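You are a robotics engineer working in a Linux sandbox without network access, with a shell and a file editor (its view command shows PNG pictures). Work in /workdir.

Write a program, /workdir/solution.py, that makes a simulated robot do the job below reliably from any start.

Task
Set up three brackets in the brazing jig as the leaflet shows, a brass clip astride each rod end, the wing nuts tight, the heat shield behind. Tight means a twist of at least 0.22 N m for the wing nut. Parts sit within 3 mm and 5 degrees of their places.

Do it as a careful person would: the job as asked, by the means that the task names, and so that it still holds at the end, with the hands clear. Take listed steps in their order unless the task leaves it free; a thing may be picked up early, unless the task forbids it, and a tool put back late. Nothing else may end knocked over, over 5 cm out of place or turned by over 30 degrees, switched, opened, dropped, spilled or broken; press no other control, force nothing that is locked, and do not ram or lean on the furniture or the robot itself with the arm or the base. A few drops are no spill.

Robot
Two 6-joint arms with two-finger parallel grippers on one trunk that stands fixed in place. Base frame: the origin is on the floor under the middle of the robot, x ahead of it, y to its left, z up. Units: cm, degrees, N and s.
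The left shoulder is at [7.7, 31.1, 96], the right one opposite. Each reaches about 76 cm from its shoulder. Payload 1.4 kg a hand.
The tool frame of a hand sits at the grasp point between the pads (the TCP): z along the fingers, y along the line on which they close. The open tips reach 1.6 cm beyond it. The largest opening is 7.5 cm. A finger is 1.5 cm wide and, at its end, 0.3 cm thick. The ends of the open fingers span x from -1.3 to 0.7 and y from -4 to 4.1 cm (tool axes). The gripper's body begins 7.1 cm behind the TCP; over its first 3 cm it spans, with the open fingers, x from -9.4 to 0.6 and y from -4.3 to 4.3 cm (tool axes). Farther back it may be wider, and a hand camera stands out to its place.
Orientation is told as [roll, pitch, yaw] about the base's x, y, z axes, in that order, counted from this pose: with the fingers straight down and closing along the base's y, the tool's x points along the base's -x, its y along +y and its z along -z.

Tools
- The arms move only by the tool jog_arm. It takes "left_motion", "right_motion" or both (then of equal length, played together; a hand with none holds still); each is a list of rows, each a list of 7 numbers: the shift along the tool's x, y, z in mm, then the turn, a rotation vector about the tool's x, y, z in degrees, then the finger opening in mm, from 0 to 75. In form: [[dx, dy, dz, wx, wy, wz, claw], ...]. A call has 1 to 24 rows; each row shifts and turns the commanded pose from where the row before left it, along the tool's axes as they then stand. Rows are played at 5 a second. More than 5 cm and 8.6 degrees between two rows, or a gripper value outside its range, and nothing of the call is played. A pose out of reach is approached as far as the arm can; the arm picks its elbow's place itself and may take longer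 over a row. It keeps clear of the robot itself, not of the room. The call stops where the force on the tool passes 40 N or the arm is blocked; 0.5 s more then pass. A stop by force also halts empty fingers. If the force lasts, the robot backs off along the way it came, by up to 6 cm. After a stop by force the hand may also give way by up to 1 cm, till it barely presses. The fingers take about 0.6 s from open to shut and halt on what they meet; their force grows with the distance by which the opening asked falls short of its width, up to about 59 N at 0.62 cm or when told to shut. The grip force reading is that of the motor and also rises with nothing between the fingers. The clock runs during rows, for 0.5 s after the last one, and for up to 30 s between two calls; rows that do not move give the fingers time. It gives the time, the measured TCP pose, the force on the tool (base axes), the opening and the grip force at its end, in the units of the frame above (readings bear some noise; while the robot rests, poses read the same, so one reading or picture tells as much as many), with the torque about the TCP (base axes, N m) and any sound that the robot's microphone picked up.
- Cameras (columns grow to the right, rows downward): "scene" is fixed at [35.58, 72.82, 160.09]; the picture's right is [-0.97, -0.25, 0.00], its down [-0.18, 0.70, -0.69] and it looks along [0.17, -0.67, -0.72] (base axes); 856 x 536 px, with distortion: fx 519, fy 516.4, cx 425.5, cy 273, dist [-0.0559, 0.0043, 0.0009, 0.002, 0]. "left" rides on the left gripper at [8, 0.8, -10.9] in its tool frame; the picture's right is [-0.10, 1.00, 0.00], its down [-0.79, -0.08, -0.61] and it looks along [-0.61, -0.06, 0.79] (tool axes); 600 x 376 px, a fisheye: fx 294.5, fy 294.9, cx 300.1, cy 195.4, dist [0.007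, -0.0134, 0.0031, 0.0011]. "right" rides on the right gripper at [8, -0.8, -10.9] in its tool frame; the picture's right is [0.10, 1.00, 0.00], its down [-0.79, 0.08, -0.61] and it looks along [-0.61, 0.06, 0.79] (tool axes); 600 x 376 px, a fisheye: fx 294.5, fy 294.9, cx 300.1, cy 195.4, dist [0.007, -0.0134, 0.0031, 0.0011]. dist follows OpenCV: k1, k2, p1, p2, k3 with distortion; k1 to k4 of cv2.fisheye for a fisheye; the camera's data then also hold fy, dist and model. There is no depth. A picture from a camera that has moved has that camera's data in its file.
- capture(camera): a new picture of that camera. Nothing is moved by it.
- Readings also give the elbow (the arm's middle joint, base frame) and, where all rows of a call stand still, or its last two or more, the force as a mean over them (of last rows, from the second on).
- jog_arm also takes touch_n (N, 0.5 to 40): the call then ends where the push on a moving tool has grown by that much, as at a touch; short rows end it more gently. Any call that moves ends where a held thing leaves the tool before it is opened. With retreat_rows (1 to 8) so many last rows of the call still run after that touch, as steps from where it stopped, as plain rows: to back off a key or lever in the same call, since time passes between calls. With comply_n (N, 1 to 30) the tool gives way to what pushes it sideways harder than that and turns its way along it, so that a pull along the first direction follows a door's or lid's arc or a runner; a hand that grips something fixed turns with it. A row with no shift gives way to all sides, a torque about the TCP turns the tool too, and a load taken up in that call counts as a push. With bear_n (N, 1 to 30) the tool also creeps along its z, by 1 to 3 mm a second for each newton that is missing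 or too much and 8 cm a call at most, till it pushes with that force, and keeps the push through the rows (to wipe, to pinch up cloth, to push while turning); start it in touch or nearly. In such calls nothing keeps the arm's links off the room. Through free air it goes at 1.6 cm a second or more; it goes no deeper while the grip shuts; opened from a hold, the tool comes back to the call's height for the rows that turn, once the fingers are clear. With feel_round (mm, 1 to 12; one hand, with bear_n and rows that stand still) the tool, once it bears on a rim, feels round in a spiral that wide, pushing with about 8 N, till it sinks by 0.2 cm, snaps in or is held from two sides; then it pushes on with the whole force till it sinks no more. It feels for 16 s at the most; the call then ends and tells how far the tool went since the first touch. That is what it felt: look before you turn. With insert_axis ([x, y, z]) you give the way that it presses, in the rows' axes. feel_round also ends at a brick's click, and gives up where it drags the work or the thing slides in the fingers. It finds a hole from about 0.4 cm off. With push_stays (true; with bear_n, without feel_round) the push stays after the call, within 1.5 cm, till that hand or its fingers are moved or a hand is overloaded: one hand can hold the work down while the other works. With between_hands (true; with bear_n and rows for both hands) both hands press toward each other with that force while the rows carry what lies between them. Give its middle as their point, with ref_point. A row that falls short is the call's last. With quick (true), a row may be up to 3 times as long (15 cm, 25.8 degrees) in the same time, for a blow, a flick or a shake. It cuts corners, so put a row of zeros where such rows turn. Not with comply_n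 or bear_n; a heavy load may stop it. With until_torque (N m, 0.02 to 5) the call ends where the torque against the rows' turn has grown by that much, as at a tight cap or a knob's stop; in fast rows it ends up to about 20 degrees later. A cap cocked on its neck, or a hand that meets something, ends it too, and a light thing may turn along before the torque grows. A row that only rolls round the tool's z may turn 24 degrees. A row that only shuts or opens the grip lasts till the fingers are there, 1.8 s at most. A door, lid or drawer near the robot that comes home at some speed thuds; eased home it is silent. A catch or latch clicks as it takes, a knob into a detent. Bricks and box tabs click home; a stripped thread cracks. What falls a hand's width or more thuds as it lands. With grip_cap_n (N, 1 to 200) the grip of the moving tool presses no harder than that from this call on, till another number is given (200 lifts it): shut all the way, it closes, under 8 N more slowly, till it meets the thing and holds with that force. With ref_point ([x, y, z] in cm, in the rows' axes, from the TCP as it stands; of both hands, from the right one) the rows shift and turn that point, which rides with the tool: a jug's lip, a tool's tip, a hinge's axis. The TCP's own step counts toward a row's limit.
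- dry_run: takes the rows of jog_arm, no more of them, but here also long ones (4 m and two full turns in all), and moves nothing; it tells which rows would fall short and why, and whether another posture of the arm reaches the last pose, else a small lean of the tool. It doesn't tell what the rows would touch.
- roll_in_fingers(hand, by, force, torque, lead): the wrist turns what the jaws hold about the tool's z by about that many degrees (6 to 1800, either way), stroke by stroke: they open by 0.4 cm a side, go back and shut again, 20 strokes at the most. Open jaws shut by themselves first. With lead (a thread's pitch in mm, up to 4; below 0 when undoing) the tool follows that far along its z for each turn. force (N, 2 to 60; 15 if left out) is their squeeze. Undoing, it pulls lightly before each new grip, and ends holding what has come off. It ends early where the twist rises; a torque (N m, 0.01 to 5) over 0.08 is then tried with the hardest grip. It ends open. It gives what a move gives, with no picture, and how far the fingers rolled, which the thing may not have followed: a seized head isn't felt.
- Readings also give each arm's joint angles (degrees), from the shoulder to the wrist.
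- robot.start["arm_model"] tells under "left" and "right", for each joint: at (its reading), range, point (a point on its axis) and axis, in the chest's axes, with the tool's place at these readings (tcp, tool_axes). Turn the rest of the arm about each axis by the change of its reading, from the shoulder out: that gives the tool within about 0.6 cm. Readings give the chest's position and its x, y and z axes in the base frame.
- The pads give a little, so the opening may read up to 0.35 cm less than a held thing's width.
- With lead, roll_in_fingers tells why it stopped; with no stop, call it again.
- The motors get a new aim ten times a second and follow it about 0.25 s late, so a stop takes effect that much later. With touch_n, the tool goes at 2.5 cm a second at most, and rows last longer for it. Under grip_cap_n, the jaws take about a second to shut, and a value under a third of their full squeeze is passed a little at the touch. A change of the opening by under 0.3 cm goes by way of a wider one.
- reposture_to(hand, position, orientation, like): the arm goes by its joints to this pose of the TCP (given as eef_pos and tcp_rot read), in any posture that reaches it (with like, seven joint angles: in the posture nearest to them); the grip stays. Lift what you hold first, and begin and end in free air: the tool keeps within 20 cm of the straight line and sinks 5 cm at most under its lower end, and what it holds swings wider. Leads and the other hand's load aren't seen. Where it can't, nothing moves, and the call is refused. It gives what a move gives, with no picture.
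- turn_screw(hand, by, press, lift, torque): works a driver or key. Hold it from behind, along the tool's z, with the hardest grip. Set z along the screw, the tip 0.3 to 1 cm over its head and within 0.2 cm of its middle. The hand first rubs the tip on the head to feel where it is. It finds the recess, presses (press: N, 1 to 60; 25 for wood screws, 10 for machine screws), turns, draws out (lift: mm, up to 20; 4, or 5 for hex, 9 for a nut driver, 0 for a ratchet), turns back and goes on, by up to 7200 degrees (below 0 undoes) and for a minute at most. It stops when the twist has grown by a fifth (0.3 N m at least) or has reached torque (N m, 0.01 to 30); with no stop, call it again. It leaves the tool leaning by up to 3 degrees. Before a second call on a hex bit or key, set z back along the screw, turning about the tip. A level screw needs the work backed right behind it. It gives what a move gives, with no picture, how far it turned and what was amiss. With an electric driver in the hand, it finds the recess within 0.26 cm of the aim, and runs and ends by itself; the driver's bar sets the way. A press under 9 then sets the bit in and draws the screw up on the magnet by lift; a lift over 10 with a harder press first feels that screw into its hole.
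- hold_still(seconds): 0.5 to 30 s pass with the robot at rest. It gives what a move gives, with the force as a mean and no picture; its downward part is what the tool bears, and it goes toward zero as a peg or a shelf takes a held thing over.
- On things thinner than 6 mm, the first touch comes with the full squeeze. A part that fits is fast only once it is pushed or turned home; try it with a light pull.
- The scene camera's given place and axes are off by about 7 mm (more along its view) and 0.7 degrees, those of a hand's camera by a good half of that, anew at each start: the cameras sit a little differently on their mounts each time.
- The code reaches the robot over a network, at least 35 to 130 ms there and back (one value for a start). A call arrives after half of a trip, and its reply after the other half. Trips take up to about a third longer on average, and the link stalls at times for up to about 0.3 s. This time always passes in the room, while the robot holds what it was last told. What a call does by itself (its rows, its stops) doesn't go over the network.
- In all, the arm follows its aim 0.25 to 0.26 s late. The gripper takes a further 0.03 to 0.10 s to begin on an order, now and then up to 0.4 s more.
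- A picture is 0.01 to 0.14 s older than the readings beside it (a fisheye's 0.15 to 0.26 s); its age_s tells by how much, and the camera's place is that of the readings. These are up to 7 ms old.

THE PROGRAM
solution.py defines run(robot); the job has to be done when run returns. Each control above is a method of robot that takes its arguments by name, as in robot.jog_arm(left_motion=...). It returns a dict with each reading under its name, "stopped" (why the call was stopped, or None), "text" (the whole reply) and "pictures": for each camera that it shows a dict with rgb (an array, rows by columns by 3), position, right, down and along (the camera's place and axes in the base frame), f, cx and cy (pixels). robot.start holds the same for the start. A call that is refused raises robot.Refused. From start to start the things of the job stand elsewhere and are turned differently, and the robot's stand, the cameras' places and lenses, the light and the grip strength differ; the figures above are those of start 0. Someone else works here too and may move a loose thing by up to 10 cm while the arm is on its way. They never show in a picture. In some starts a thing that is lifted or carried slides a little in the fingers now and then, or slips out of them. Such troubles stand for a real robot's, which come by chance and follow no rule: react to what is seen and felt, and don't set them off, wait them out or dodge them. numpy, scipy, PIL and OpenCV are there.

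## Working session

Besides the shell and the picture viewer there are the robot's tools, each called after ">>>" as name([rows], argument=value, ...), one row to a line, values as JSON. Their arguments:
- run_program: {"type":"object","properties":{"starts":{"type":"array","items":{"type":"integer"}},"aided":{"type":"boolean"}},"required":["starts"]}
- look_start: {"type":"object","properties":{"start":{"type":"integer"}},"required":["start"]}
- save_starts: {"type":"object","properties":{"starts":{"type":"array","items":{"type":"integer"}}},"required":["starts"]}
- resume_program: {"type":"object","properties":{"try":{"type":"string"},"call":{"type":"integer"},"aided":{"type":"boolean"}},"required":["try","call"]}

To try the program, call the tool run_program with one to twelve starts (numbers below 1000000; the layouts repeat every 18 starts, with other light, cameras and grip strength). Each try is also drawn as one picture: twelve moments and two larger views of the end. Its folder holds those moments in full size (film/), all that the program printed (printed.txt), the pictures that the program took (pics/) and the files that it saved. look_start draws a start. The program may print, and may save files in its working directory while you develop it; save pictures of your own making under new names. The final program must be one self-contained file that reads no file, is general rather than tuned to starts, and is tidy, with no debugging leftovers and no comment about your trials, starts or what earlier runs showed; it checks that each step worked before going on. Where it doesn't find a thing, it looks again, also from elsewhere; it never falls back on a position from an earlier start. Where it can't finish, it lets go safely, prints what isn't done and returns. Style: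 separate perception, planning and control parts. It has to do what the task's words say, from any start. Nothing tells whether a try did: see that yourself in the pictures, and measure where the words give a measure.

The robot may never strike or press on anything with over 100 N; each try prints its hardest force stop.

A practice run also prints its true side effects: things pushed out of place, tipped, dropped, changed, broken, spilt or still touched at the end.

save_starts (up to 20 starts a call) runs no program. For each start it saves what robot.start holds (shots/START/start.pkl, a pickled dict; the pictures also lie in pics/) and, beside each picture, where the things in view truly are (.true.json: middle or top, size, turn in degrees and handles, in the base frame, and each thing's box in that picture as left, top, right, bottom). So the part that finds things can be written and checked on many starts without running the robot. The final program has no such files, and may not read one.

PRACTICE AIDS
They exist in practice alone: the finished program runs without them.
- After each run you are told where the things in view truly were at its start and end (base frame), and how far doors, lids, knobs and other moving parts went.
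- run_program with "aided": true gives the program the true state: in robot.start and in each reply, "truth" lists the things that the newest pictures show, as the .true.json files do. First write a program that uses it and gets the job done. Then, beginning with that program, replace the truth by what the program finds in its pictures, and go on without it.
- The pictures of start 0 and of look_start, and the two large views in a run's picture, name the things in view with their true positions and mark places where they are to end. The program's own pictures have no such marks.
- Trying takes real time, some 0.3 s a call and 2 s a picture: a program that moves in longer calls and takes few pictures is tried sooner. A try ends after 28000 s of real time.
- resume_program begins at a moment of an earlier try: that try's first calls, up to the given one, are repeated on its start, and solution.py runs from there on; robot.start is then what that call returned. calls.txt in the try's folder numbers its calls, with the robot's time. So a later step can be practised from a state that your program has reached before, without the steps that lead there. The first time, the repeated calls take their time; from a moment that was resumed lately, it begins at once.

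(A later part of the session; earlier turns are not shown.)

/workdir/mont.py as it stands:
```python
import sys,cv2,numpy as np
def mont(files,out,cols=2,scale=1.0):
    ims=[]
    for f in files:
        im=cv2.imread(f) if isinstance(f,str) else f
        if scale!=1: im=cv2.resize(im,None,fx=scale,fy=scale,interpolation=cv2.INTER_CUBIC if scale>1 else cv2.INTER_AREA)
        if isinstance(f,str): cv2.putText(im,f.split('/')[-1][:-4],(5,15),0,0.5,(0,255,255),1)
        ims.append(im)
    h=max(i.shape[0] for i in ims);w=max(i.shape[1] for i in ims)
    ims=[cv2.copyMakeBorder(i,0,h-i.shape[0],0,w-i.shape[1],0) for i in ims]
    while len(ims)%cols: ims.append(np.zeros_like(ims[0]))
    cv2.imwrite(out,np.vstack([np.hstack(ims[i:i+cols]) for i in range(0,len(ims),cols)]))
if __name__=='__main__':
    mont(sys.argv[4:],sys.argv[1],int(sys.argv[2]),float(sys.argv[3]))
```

```bash
cd /workdir && ls && cat src/a_geometry.py && cat src/b_models.py
```

```text
anyfit.py
ba0.py
cal.pkl
cams0.pkl
dev.py
e1.py
e2.py
e3.py
e4.py
fing.pkl
fing.py
jig1.pkl
jig2.py
jig3.pkl
jig3.py
jigfit.py
jigs.pkl
k0.py
k1.py
kin.py
kin2.py
kin3.py
leaf.py
lib0.py
mont.py
partfit.py
partfit2.py
parts.py
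pf.pkl
pf2.pkl
pics
runs
shots
solution.py
src
start0
t.py
v
import itertools
import math

import cv2
import numpy as np
from scipy.optimize import least_squares, minimize
from scipy.spatial import ConvexHull
from scipy.spatial.transform import Rotation

# =============================================================================
# Geometry (cm and degrees; a pose is a 4 x 4 matrix)
# =============================================================================

X, Y, Z = np.eye(3)


def rot(axis, degrees):
    """Rotation matrix about a unit axis."""
    x, y, z = axis
    k = np.array([[0, -z, y], [z, 0, -x], [-y, x, 0]], float)
    angle = math.radians(degrees)
    return np.eye(3) + math.sin(angle) * k + (1 - math.cos(angle)) * k @ k


def pose(place=(0, 0, 0), turn=None):
    out = np.eye(4)
    out[:3, 3] = place
    if turn is not None:
        out[:3, :3] = turn
    return out


def flat_pose(x, y, z, yaw=0.0):
    return pose((x, y, z), rot(Z, yaw))


def inverse(a):
    return pose(-a[:3, :3].T @ a[:3, 3], a[:3, :3].T)


def carry(a, points):
    """The points of a frame, seen from the frame in which it has the pose a."""
    return np.asarray(points, float) @ a[:3, :3].T + a[:3, 3]


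def shifted(a, shift):
    return pose(a[:3, 3] + shift, a[:3, :3])


def turned(a, turn, pivot):
    """The pose a after a turn about a point, both given in the outer frame."""
    return pose(pivot + turn @ (a[:3, 3] - pivot), turn @ a[:3, :3])


def step_pose(step):
    """Pose from a shift and a rotation vector in degrees."""
    angle = np.linalg.norm(step[3:])
    return pose(step[:3], rot(np.asarray(step[3:]) / angle, angle) if angle > 1e-9 else None)


def pose_step(a):
    return np.r_[a[:3, 3], Rotation.from_matrix(a[:3, :3]).as_rotvec(degrees=True)]


def between(a, b, share):
    """The pose at a share of the straight way from a to b."""
    return a @ step_pose(pose_step(inverse(a) @ b) * share)


def distance(a, b):
    return float(np.linalg.norm(a[:3, 3] - b[:3, 3]))


def angle_between(a, b):
    return math.degrees(math.acos(np.clip((np.trace(a[:3, :3].T @ b[:3, :3]) - 1) / 2, -1, 1)))


def yaw_of(a):
    return math.degrees(math.atan2(a[1, 0], a[0, 0]))


def tilt_of(a):
    return math.degrees(math.acos(np.clip(a[2, 2], -1, 1)))


def wrap(degrees, period=360.0):
    return (degrees + period / 2) % period - period / 2


def unit(v):
    v = np.asarray(v, float)
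    return v / np.maximum(np.linalg.norm(v, axis=-1, keepdims=True), 1e-12)


def box(xs, ys, zs):
    return np.array(list(itertools.product(xs, ys, zs)), float)


def grid(spans, step):
    """Shifts that fill a box with the given half widths."""
    return box(*(np.arange(-round(span / step), round(span / step) + 1) * step for span in spans))


def prism(outline, low, high):
    return np.array([(x, y, z) for z in (low, high) for x, y in outline], float)


def arc(x, y, radius, first=0.0, last=360.0, count=25):
    angles = np.radians(np.linspace(first, last, count))
    return np.c_[x + radius * np.cos(angles), y + radius * np.sin(angles)]


def lathe(x, y, profile):
    """Points of a round upright body; the profile lists (radius, height)."""
    return np.array([(u, v, z) for radius, z in profile for u, v in arc(x, y, radius)[:-1]])


class Shape:
    """A rigid body made of convex pieces, with points along the edges that a camera may see."""

    def __init__(self, spacing=0.25):
        self.spacing = spacing
        self.pieces = []
        self._edges = []
        self._samples = None

    def add(self, points, shade=0, edges=True, keep=None, crease=32.0):
        """Add a convex piece. shade is -1 if it is darker than what lies round it."""
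        hull = ConvexHull(points)
        corners = hull.points[hull.vertices]
        middle = (corners.min(0) + corners.max(0)) / 2
        planes = hull.equations[np.unique(hull.equations.round(5), axis=0, return_index=True)[1]]
        self.pieces.append((planes, middle, np.linalg.norm(corners - middle, axis=1).max(), corners))
        for face, (triangle, neighbours) in enumerate(zip(hull.simplices, hull.neighbors)):
            for k, other in enumerate(neighbours):
                one, two = hull.equations[face, :3], hull.equations[other, :3]
                if edges and other > face and one @ two < 0.9999:
                    a, b = hull.points[np.delete(triangle, k)]
                    if keep is None or keep(a, b):
                        self._edges.append((a, b, one, two, one @ two < math.cos(math.radians(crease)), shade))
        return self

    def mark(self, line, normal):
        """Add a line that lies on a face, such as the rim of a hole."""
        normal = np.array(normal, float)
        self._edges += [(a, b, normal, normal, True, 0) for a, b in zip(line, line[1:])]
        return self

    @property
    def samples(self):
        """Points, tangents, the two faces' normals, whether sharp, shade and length of edge."""
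        if self._samples is None:
            rows = []
            for a, b, one, two, sharp, shade in self._edges:
                length = np.linalg.norm(b - a)
                count = max(1, round(length / self.spacing))
                for share in (np.arange(count) + 0.5) / count:
                    rows.append((a + share * (b - a), (b - a) / length, one, two, sharp, shade, length / count))
            self._samples = [np.array(column) for column in zip(*rows)]
        return self._samples

    def hides(self, eye, points, slack=0.03):
        """Which of the points the body hides from the eye (all in its own frame)."""
        hidden = np.zeros(len(points), bool)
        rays = points - eye
        lengths = np.linalg.norm(rays, axis=1)
        rays = rays / lengths[:, None]
        for planes, middle, radius, _ in self.pieces:
            along = rays @ (middle - eye)
            near = np.flatnonzero(((middle - eye) @ (middle - eye) - along ** 2 < radius ** 2)
                                  & (along - radius < lengths) & ~hidden)
            if near.size:
                height = planes[:, :3] @ eye + planes[:, 3] + slack
                slope = rays[near] @ planes[:, :3].T
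                reach = -height / np.where(np.abs(slope) < 1e-9, 1e-9, slope)
                enter = np.where(slope < -1e-9, reach, 0).max(1)
                leave = np.where(slope >= -1e-9, reach, np.inf).min(1)
                hidden[near] = enter < np.minimum(leave, lengths[near])
        return hidden

    def gap(self, points):
        """About how far each point lies outside the body; below zero inside."""
        gaps = np.full(len(points), np.inf)
        for planes, _, _, _ in self.pieces:
            gaps = np.minimum(gaps, (points @ planes[:, :3].T + planes[:, 3]).max(1))
        return gaps


# =============================================================================
# Models: the things of the job, the hand and the arm
# =============================================================================

TABLE = 74.0
BOARD = 74.9
JIG_TOP = 81.2
STATIONS = (11.5, 0.0, -11.5)
STUD_TOP = 3.7
FORK_X = 9.0


def ring(x, y, radius, z):
    return np.c_[arc(x, y, radius, count=17), np.full(17, z)]


def tube(a, b, radius):
    side = unit(np.cross(b - a, Z))
    section = arc(0, 0, radius, count=17)[:-1] @ np.array([side, Z])
    return np.r_[a + section, b + section]


def jig_shape():
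    shape = Shape(0.3)
    shape.add(box((-10.78, 10.78), (-16.97, 16.97), (-0.8, 0)), keep=lambda a, b: min(a[2], b[2]) > -0.1)
    shape.add(box((-11.1, 11.1), (-17.5, 17.5), (TABLE - JIG_TOP, -0.8)), edges=False)
    shape.add(box((-10.5, 10.5), (-20.0, 20.0), (TABLE - JIG_TOP, TABLE - JIG_TOP + 0.6)), edges=False)
    for y in STATIONS:
        shape.add(box((-7.97, -4.4), (y - 2.97, y + 4.17), (0, 0.76)))
        shape.add(box((-1.55, 6.4), (y - 2.57, y + 2.57), (0, 0.98)))
        shape.add([(u, v, z) for radius, z in ((2.02, 0.98), (2.02, 1.35), (1.88, 1.51))
                   for u, v in (*arc(3.02, y, radius, -90, 90, 13), (-1.55, y + radius), (-1.55, y - radius))], crease=60)
        shape.add(lathe(0, y, [(0.36, 1.51), (0.36, STUD_TOP - 0.08), (0.28, STUD_TOP)]), crease=80)
        for u, v, low, high in ((-7.38, 3.4, 0.76, 1.62), (-7.38, -0.8, 0.76, 1.62), (6.11, 0, 0.98, 2.1)):
            shape.add(lathe(u, y + v, [(0.27, low), (0.27, low + 0.58), (0.06, high)]), crease=80)
    for side in (1, -1):
        for face in (1, -1):
            shape.add([(FORK_X + face * x, side * y, z) for y in (9.42, 11.61)
                       for x, z in ((0.69, 0), (1.0, 0), (0.69, 2.1), (1.02, 2.74))], shade=-1, crease=170)
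        shape.add(box((FORK_X - 1, FORK_X + 1), (side * 11.61, side * 11.84), (0, 1.93)), shade=-1, crease=170)
    return shape


def sheet_shape():
    shape = Shape().add(prism([(2.41, 4.9), (-2.41, 4.9), (-2.41, -3.16), (2.41, -4.93)], 0, 0.2), crease=170)
    return shape.mark(ring(-1.19, 3.47, 0.34, 0.2), Z).mark(ring(-1.19, -0.74, 0.34, 0.2), Z)


def rod_shape():
    shape = Shape()
    bend = np.c_[arc(3.13, 0, 2.42, -90, 90, 11), np.full(11, 0.3)]
    for end in bend[[0, -1]]:
        shape.add(tube(end - 8.95 * X, end, 0.3), keep=lambda a, b: min(a[0], b[0]) < 0, crease=170)
    for a, b in zip(bend, bend[1:]):
        shape.add(tube(a, b, 0.3), keep=lambda p, q: np.linalg.norm(p - q) > 0.3, crease=170)
    return shape


def clip_shape():
    shape = Shape(0.12)
    for side in (1, -1):
        shape.add(box((-0.6, 0.6), (side * 0.36, side * 0.5), (0, 0.68)), keep=lambda a, b: min(a[2], b[2]) < 0.1)
    top = [(x, side * y, z) for x in (-0.6, 0.6) for side in (1, -1) for y, z in ((0.5, 0.68), (0.465, 0.78), (0.38, 0.82))]
    return shape.add(top, keep=lambda a, b: max(a[2], b[2]) > 0.7 or abs(a[1] - b[1]) > 0.1, crease=80)


def strap_shape():
    shape = Shape(0.2).add(box((-1, 1), (-3.19, 3.19), (0.39, 1.38)),
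                           keep=lambda a, b: max(a[2], b[2]) > 1 or abs(a[1] - b[1]) > 1)
    for side in (1, -1):
        shape.add(box((-1, 1), (side * 2.82, side * 3.19), (0, 0.39)), keep=lambda a, b: min(a[2], b[2]) < 0.1)
    return shape.mark(ring(0, 0, 0.46, 1.38), Z).mark(ring(0, 0, 0.46, 0.39), -Z)


def nut_shape():
    shape = Shape(0.15).add(lathe(0, 0, [(0.85, 0), (0.85, 1.03)])).mark(ring(0, 0, 0.34, 1.03), Z)
    wing = ((0.75, 0.1), (1.91, 1.19), (1.91, 1.76), (1.73, 2.04), (1.1, 2.04), (0.57, 1.03))
    for side in (1, -1):
        shape.add([(side * x, y, z) for y in (-0.19, 0.19) for x, z in wing], crease=170)
    return shape


def board_shape(blocks):
    shape = Shape(0.5).add(box((-16, 16), (-12, 12), (-0.8, 0)))
    for xs, ys, height in blocks:
        shape.add(box(xs, ys, (0, height)))
    return shape


def finger_shape(side):
    """One finger, with its pad in the plane y = 0 of the tool frame."""
    tip = box((-0.79, 0.58), (0.06 * side, 0.3 * side), (1.6,))
    knee, root = ([(far, 0.06 * side, z), (near, 0.06 * side, z), (near, thick * side, z), (far / 2, thick * side * 0.55, z)]
                  for far, near, thick, z in ((-2.7, 0.67, 0.77, -1.29), (-4.54, 0.7, 2.0, -4.3)))
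    shape = Shape(0.2)
    for points in (np.r_[tip, knee], np.r_[knee, root]):
        shape.add(points, shade=-1, keep=lambda a, b: abs(a[2] - b[2]) > 0.01 or a[2] > 1, crease=170)
    return shape.add(np.r_[root, box((-7.5, 0.8), (0, 3.0 * side), (-7.1,))], edges=False)


SHAPES = {
    "jig": jig_shape(), "sheet": sheet_shape(), "rod": rod_shape(), "clip": clip_shape(),
    "strap": strap_shape(), "nut": nut_shape(),
    "shield": Shape(0.4).add(box((-0.6, 0.6), (-11.5, 11.5), (0, 7.6))),
    "sheet board": board_shape([((13 + face * 0.65, 13 + face * 1.68), (y - 1.12, y + 1.12), 1.83)
                                for face in (1, -1) for y in (8, -8)]),
    "rod board": board_shape([((x - 0.48, x + 0.48), (-11.4, 11.4), 1.0) for x in (11.15, 2.5)]),
    "pedestal": Shape().add(box((-1.24, 1.24), (-3.57, 3.57), (-0.9, 0)), edges=False),
}
FINGERS = {side: finger_shape(side) for side in (1, -1)}
PALM = Shape().add(box((-9.4, 0.9), (-4.6, 4.6), (-16.0, -6.6)), edges=False)


def hand_bodies(tool, opening):
    return [(FINGERS[side], tool @ pose((0, side * opening / 2, 0))) for side in (1, -1)] + [(PALM, tool)]


DOWN = np.diag([-1.0, 1.0, -1.0])
SHOULDERS = {"left": np.array([6.0, 30.0, 96.0]), "right": np.array([6.0, -30.0, 96.0])}
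UPPER_ARM, FOREARM, ELBOW_BEND = 26.4, math.hypot(24.5, 6.0), math.degrees(math.atan2(6.0, 24.5))
WRIST_LINK, TOOL_OFFSET = 7.4, np.array([4.4, 0.0, 16.63])


def leaning(azimuth, tilt):
    """The tool's axes when its fingers lean from straight down toward an azimuth."""
    return rot(Z, azimuth) @ rot(Y, -tilt) @ DOWN


def links(joints, shoulder):
    """The frames of shoulder, elbow, the two wrist joints and tool."""
    frames = [pose(shoulder, rot(Z, joints[0])) @ pose((2, 0, 0), rot(Y, joints[1]))]
    frames.append(frames[-1] @ pose((0, 0, UPPER_ARM), rot(Y, joints[2])))
    frames.append(frames[-1] @ pose((-6.0, 0, 24.5), rot(Y, joints[3])))
    frames.append(frames[-1] @ pose((0, 0, WRIST_LINK), rot(X, -joints[4]) @ rot(Z, joints[5])))
    return frames + [frames[-1] @ pose(TOOL_OFFSET)]


def solve_joints(tools, shoulder):
    """Joint angles for one tool pose or many, and how far the arm is from being stretched out."""
    turn = tools[..., :3, :3]
    wrist = tools[..., :3, 3] - turn @ TOOL_OFFSET - shoulder
    swing = np.arctan2(wrist[..., 1], wrist[..., 0])
    c, s = np.cos(swing)[..., None], np.sin(swing)[..., None]
    out, across, up = c * turn[..., 0, :] + s * turn[..., 1, :], c * turn[..., 1, :] - s * turn[..., 0, :], turn[..., 2, :]
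    pitch = np.arctan2(out[..., 2], up[..., 2]) % math.tau
    radius = np.hypot(wrist[..., 0], wrist[..., 1]) - 2 - WRIST_LINK * np.sin(pitch)
    height = wrist[..., 2] - WRIST_LINK * np.cos(pitch)
    reach = np.hypot(radius, height)
    elbow = np.arccos(np.clip((reach ** 2 - UPPER_ARM ** 2 - FOREARM ** 2) / (2 * UPPER_ARM * FOREARM), -1, 1))
    lift = np.arctan2(radius, height) - np.arctan2(FOREARM * np.sin(elbow), UPPER_ARM + FOREARM * np.cos(elbow))
    elbow = elbow + math.radians(ELBOW_BEND)
    joints = [swing, lift, elbow, pitch - lift - elbow, np.arcsin(np.clip(across[..., 2], -1, 1)),
              np.arctan2(across[..., 0], across[..., 1])]
    return np.degrees(np.stack(joints, -1)), UPPER_ARM + FOREARM - reach
```

```bash
cd /workdir && cat src/c_vision.py && cat dev.py
```

```text
# =============================================================================
# Perception: pictures, and fitting the edges of known shapes to them
# =============================================================================

class Picture:
    """One camera picture with its lens."""

    DIRECTIONS = 8

    def __init__(self, data):
        self.rgb = np.asarray(data["rgb"], np.float32)
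        self.focal = np.array([data["f"], data.get("fy", data["f"])], float)
        self.centre = np.array([data["cx"], data["cy"]], float)
        self.dist = np.asarray(data.get("dist", np.zeros(5)), float)
        self.fisheye = data.get("model") == "fisheye"
        axes = Rotation.from_matrix(np.array([data["right"], data["down"], data["along"]], float).T)
        self.told = pose(data["position"], axes.as_matrix())
        self.size = np.array(self.rgb.shape[1::-1])
        self.rgb *= 170.0 / max(np.percentile(self.rgb.max(2), 90), 30.0)
        self.smooth = cv2.GaussianBlur(self.rgb, (0, 0), 0.6)
        self.slopes = [cv2.Sobel(self.smooth, cv2.CV_32F, *order, scale=0.125) for order in ((1, 0), (0, 1))]
        self._ridges = {}

    def pixels(self, points):
        """Where points of the camera's frame show."""
        x, y, z = np.moveaxis(points, -1, 0)
        k = self.dist.tolist()
        if self.fisheye:
            radius = np.maximum(np.hypot(x, y), 1e-9)
            angle = np.arctan2(radius, z)
            a = angle * angle
            scale = angle * (1 + a * (k[0] + a * (k[1] + a * (k[2] + a * k[3])))) / radius
            return np.stack([x * scale, y * scale], -1) * self.focal + self.centre
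        x, y = x / np.maximum(z, 1e-3), y / np.maximum(z, 1e-3)
        a = np.minimum(x * x + y * y, 2.0)
        scale = 1 + a * (k[0] + a * (k[1] + a * k[4]))
        return np.stack([x * scale + 2 * k[2] * x * y + k[3] * (a + 2 * x * x),
                         y * scale + 2 * k[3] * x * y + k[2] * (a + 2 * y * y)], -1) * self.focal + self.centre

    def covers(self, pixels, margin=3.0):
        inside = ((pixels > margin) & (pixels < self.size - 1 - margin)).all(-1)
        if self.fisheye:
            inside &= np.linalg.norm(pixels - self.centre, axis=-1) < 1.0 * self.focal[0] - margin
        return inside

    @staticmethod
    def sample(image, pixels):
        maps = pixels.astype(np.float32)
        return cv2.remap(image, maps[..., 0], maps[..., 1], cv2.INTER_LINEAR, borderMode=cv2.BORDER_REPLICATE)

    def ridges(self, blur):
        """For each of some directions, how much of an edge across it lies near each pixel."""
        if not self._ridges:
            light = cv2.GaussianBlur(self.smooth.mean(2), (0, 0), 2.0) + 40.0
            gx, gy = self.slopes
            xx, xy, yy = (cv2.transform(a * b, np.ones((1, 3))) for a, b in ((gx, gx), (gx, gy), (gy, gy)))
            blind = ~self.covers(np.moveaxis(np.indices(self.size[::-1])[::-1], 0, -1))
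            self._ridges[0] = []
            for angle in np.arange(self.DIRECTIONS) * math.pi / self.DIRECTIONS:
                c, s = math.cos(angle), math.sin(angle)
                across = np.maximum(c * c * xx + 2 * c * s * xy + s * s * yy, 0)
                edge = np.maximum(np.sqrt(across) - 1.5 * np.sqrt(np.maximum(xx + yy - across, 0)), 0) / light
                edge = edge / (edge + 0.06)
                edge[blind] = 0
                self._ridges[0].append(edge - 0.7 * cv2.blur(edge, (25, 25)))
        if blur not in self._ridges:
            self._ridges[blur] = np.array([cv2.GaussianBlur(edge, (0, 0), blur) for edge in self._ridges[0]])
        return self._ridges[blur]


class Outline:
    """The edge points of some bodies that a picture should show.

    bodies and screens list (shape, pose) in a frame of the caller's choice, and camera is the
    camera's pose in that frame. Screens only hide things.
    """

    def __init__(self, picture, camera, bodies, screens=(), margin=3.0):
        self.picture, self.view = picture, inverse(camera)
        eye = camera[:3, 3]
        columns = []
        for index, (shape, where) in enumerate(bodies):
            points, tangents, one, two, sharp, shade, length = shape.samples
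            to_eye = unit(carry(inverse(where), eye) - points)
            faces = np.c_[(one * to_eye).sum(1), (two * to_eye).sum(1)]
            rim = (faces > 0).sum(1) == 1
            seen = rim | (sharp & (faces.min(1) > 0.08))
            turn = where[:3, :3].T
            columns.append((carry(where, points[seen]), tangents[seen] @ turn, (one + two)[seen] @ turn,
                            (shade * rim)[seen], length[seen], np.full(seen.sum(), index)))
        points, tangents, outward, shade, length, owner = (np.concatenate(c) for c in zip(*columns))
        view = self.view
        keep = picture.covers(picture.pixels(carry(view, points)), margin) & (carry(view, points)[:, 2] > 1)
        for group, slack in ((bodies, 0.03), (screens, -0.05)):
            for shape, where in group:
                back, rest = inverse(where), np.flatnonzero(keep)
                keep[rest] = ~shape.hides(carry(back, eye), carry(back, points[rest]), slack)
        self.points, self.tangents, self.shade, self.owner = points[keep], tangents[keep], shade[keep], owner[keep]
        self.pixels = picture.pixels(carry(view, self.points))
        along = (picture.pixels(carry(view, self.points + 0.01 * self.tangents)) - self.pixels) / 0.01
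        out = picture.pixels(carry(view, self.points + 0.01 * outward[keep])) - self.pixels
        self.normals = unit(along)[:, ::-1] * (1, -1)
        self.normals *= np.where((self.normals * out).sum(1) < 0, -1, 1)[:, None]
        self.weights = np.minimum(np.linalg.norm(along, axis=1) * length[keep] / 4.0, 1.0)
        self.middle = self.weights @ self.points / max(self.weights.sum(), 1e-9)

    def __len__(self):
        return len(self.points)

    def measure(self, span):
        """How far along its normal each point finds an edge (pixels), and how clear that is (0 to 1)."""
        picture = self.picture
        steps = np.arange(-math.ceil(span) - 1, math.ceil(span) + 1.1, 0.5)
        spots = self.pixels[:, None] + steps[:, None] * self.normals[:, None]
        gx, gy = (picture.sample(s, spots) for s in picture.slopes)
        nx, ny = self.normals[:, 0, None, None], self.normals[:, 1, None, None]
        across, along = gx * nx + gy * ny, gy * nx - gx * ny
        strength = np.linalg.norm(across, axis=2)
        light = picture.sample(picture.smooth, spots).mean(2) + 40.0
        clear = np.maximum(strength - np.linalg.norm(along, axis=2), 0) / light
        clear[across.sum(2) * self.shade[:, None] > 0] = 0
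        clear = clear / (clear + 0.05)
        peak = (strength[:, 1:-1] >= strength[:, :-2]) & (strength[:, 1:-1] > strength[:, 2:])
        merit = peak * clear[:, 1:-1] * np.exp(-0.5 * (steps[1:-1] / (0.6 * span)) ** 2)
        rows, best = np.arange(len(self)), merit.argmax(1) + 1
        before, at, after = (strength[rows, best + k] for k in (-1, 0, 1))
        offsets = steps[best] + 0.25 * np.clip((before - after) / np.minimum(before - 2 * at + after, -1e-6), -1, 1)
        return offsets, clear[rows, best] * (merit.max(1) > 0)

    def support(self, tolerance=1.0):
        """For each point, how well the picture bears it out (0 to 1)."""
        offsets, clear = self.measure(2.5)
        return np.minimum(clear / 0.5, 1) * np.exp(-0.5 * (offsets / tolerance) ** 2)

    def match(self, steps, blur, most=120):
        """How well the picture's edges match after each step (a shift, and a turn about the middle)."""
        picture, turn = self.picture, self.view[:3, :3]
        share = np.cumsum(self.weights) / self.weights.sum()
        chosen = np.searchsorted(share, (np.arange(most) + 0.5) / most)
        angles = np.arctan2(self.normals[chosen, 1], self.normals[chosen, 0])
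        layers = np.round(angles / math.pi * picture.DIRECTIONS).astype(int) % picture.DIRECTIONS
        arms = (self.points[chosen] - self.middle).astype(np.float32)
        maps, scores = picture.ridges(blur), []
        for part in np.array_split(steps, 1 + len(steps) // 1000):
            turns = turn @ Rotation.from_rotvec(part[:, 3:], degrees=True).as_matrix() if part.shape[1] > 3 else turn[None]
            points = arms @ turns.transpose(0, 2, 1).astype(np.float32)
            points = points + carry(self.view, self.middle + part[:, :3]).astype(np.float32)[:, None]
            spots = np.clip(np.rint(picture.pixels(points)), 0, picture.size - 1).astype(int)
            scores.append(maps[layers, spots[..., 1], spots[..., 0]].mean(1))
        return np.concatenate(scores)

    def climb(self, start, spread, blurs=(4.0, 4.0, 4.0, 2.0, 2.0, 2.0, 1.0, 1.0), tries=300):
        """The best step near start, found by drawing ever closer samples; spread is their covariance."""
        random = np.random.default_rng(0)
        for blur in blurs:
            steps = np.r_[[start], random.multivariate_normal(start, spread, tries)]
            best = steps[np.argsort(-self.match(steps, blur))[:tries // 12]]
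            start, spread = best.mean(0), 0.8 * np.cov(best.T) + 0.2 * spread
        return start

    def motion(self, step):
        """A step as a change of pose in the outline's frame."""
        return pose(self.middle) @ step_pose(step) @ pose(-self.middle)
import glob,pickle,sys
def load(pattern='abc'):
    g={}
    for f in sorted(glob.glob('/workdir/src/[%s]_*.py'%pattern)): exec(compile(open(f).read(),f,'exec'),g)
    return g
import numpy as np,cv2
np.set_printoptions(precision=2,suppress=True,linewidth=200)
from mont import mont
def draw(pic,outlines,scale=3,crop=None,gain=1.15,measure=0):
    im=np.clip(pic.rgb[...,::-1]*gain,0,255).astype(np.uint8)
    x0,y0,x1,y1=[int(v) for v in crop] if crop is not None else (0,0,im.shape[1],im.shape[0])
    im=cv2.warpAffine(im,np.float32([[scale,0,-x0*scale],[0,scale,-y0*scale]]),(int((x1-x0)*scale),int((y1-y0)*scale)),flags=cv2.INTER_CUBIC)
    for k,o in enumerate(outlines):
        if not len(o): continue
        s=o.support()
        for p,w in zip(o.pixels,s):
            q=(p-[x0,y0])*scale
            cv2.circle(im,(int(q[0]*16),int(q[1]*16)),16 if scale>=2 else 10,(0,255,0) if w>.4 else (255,0,255),-1,cv2.LINE_AA,4)
    return np.rot90(im,2).copy() if pic.fisheye else im
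```

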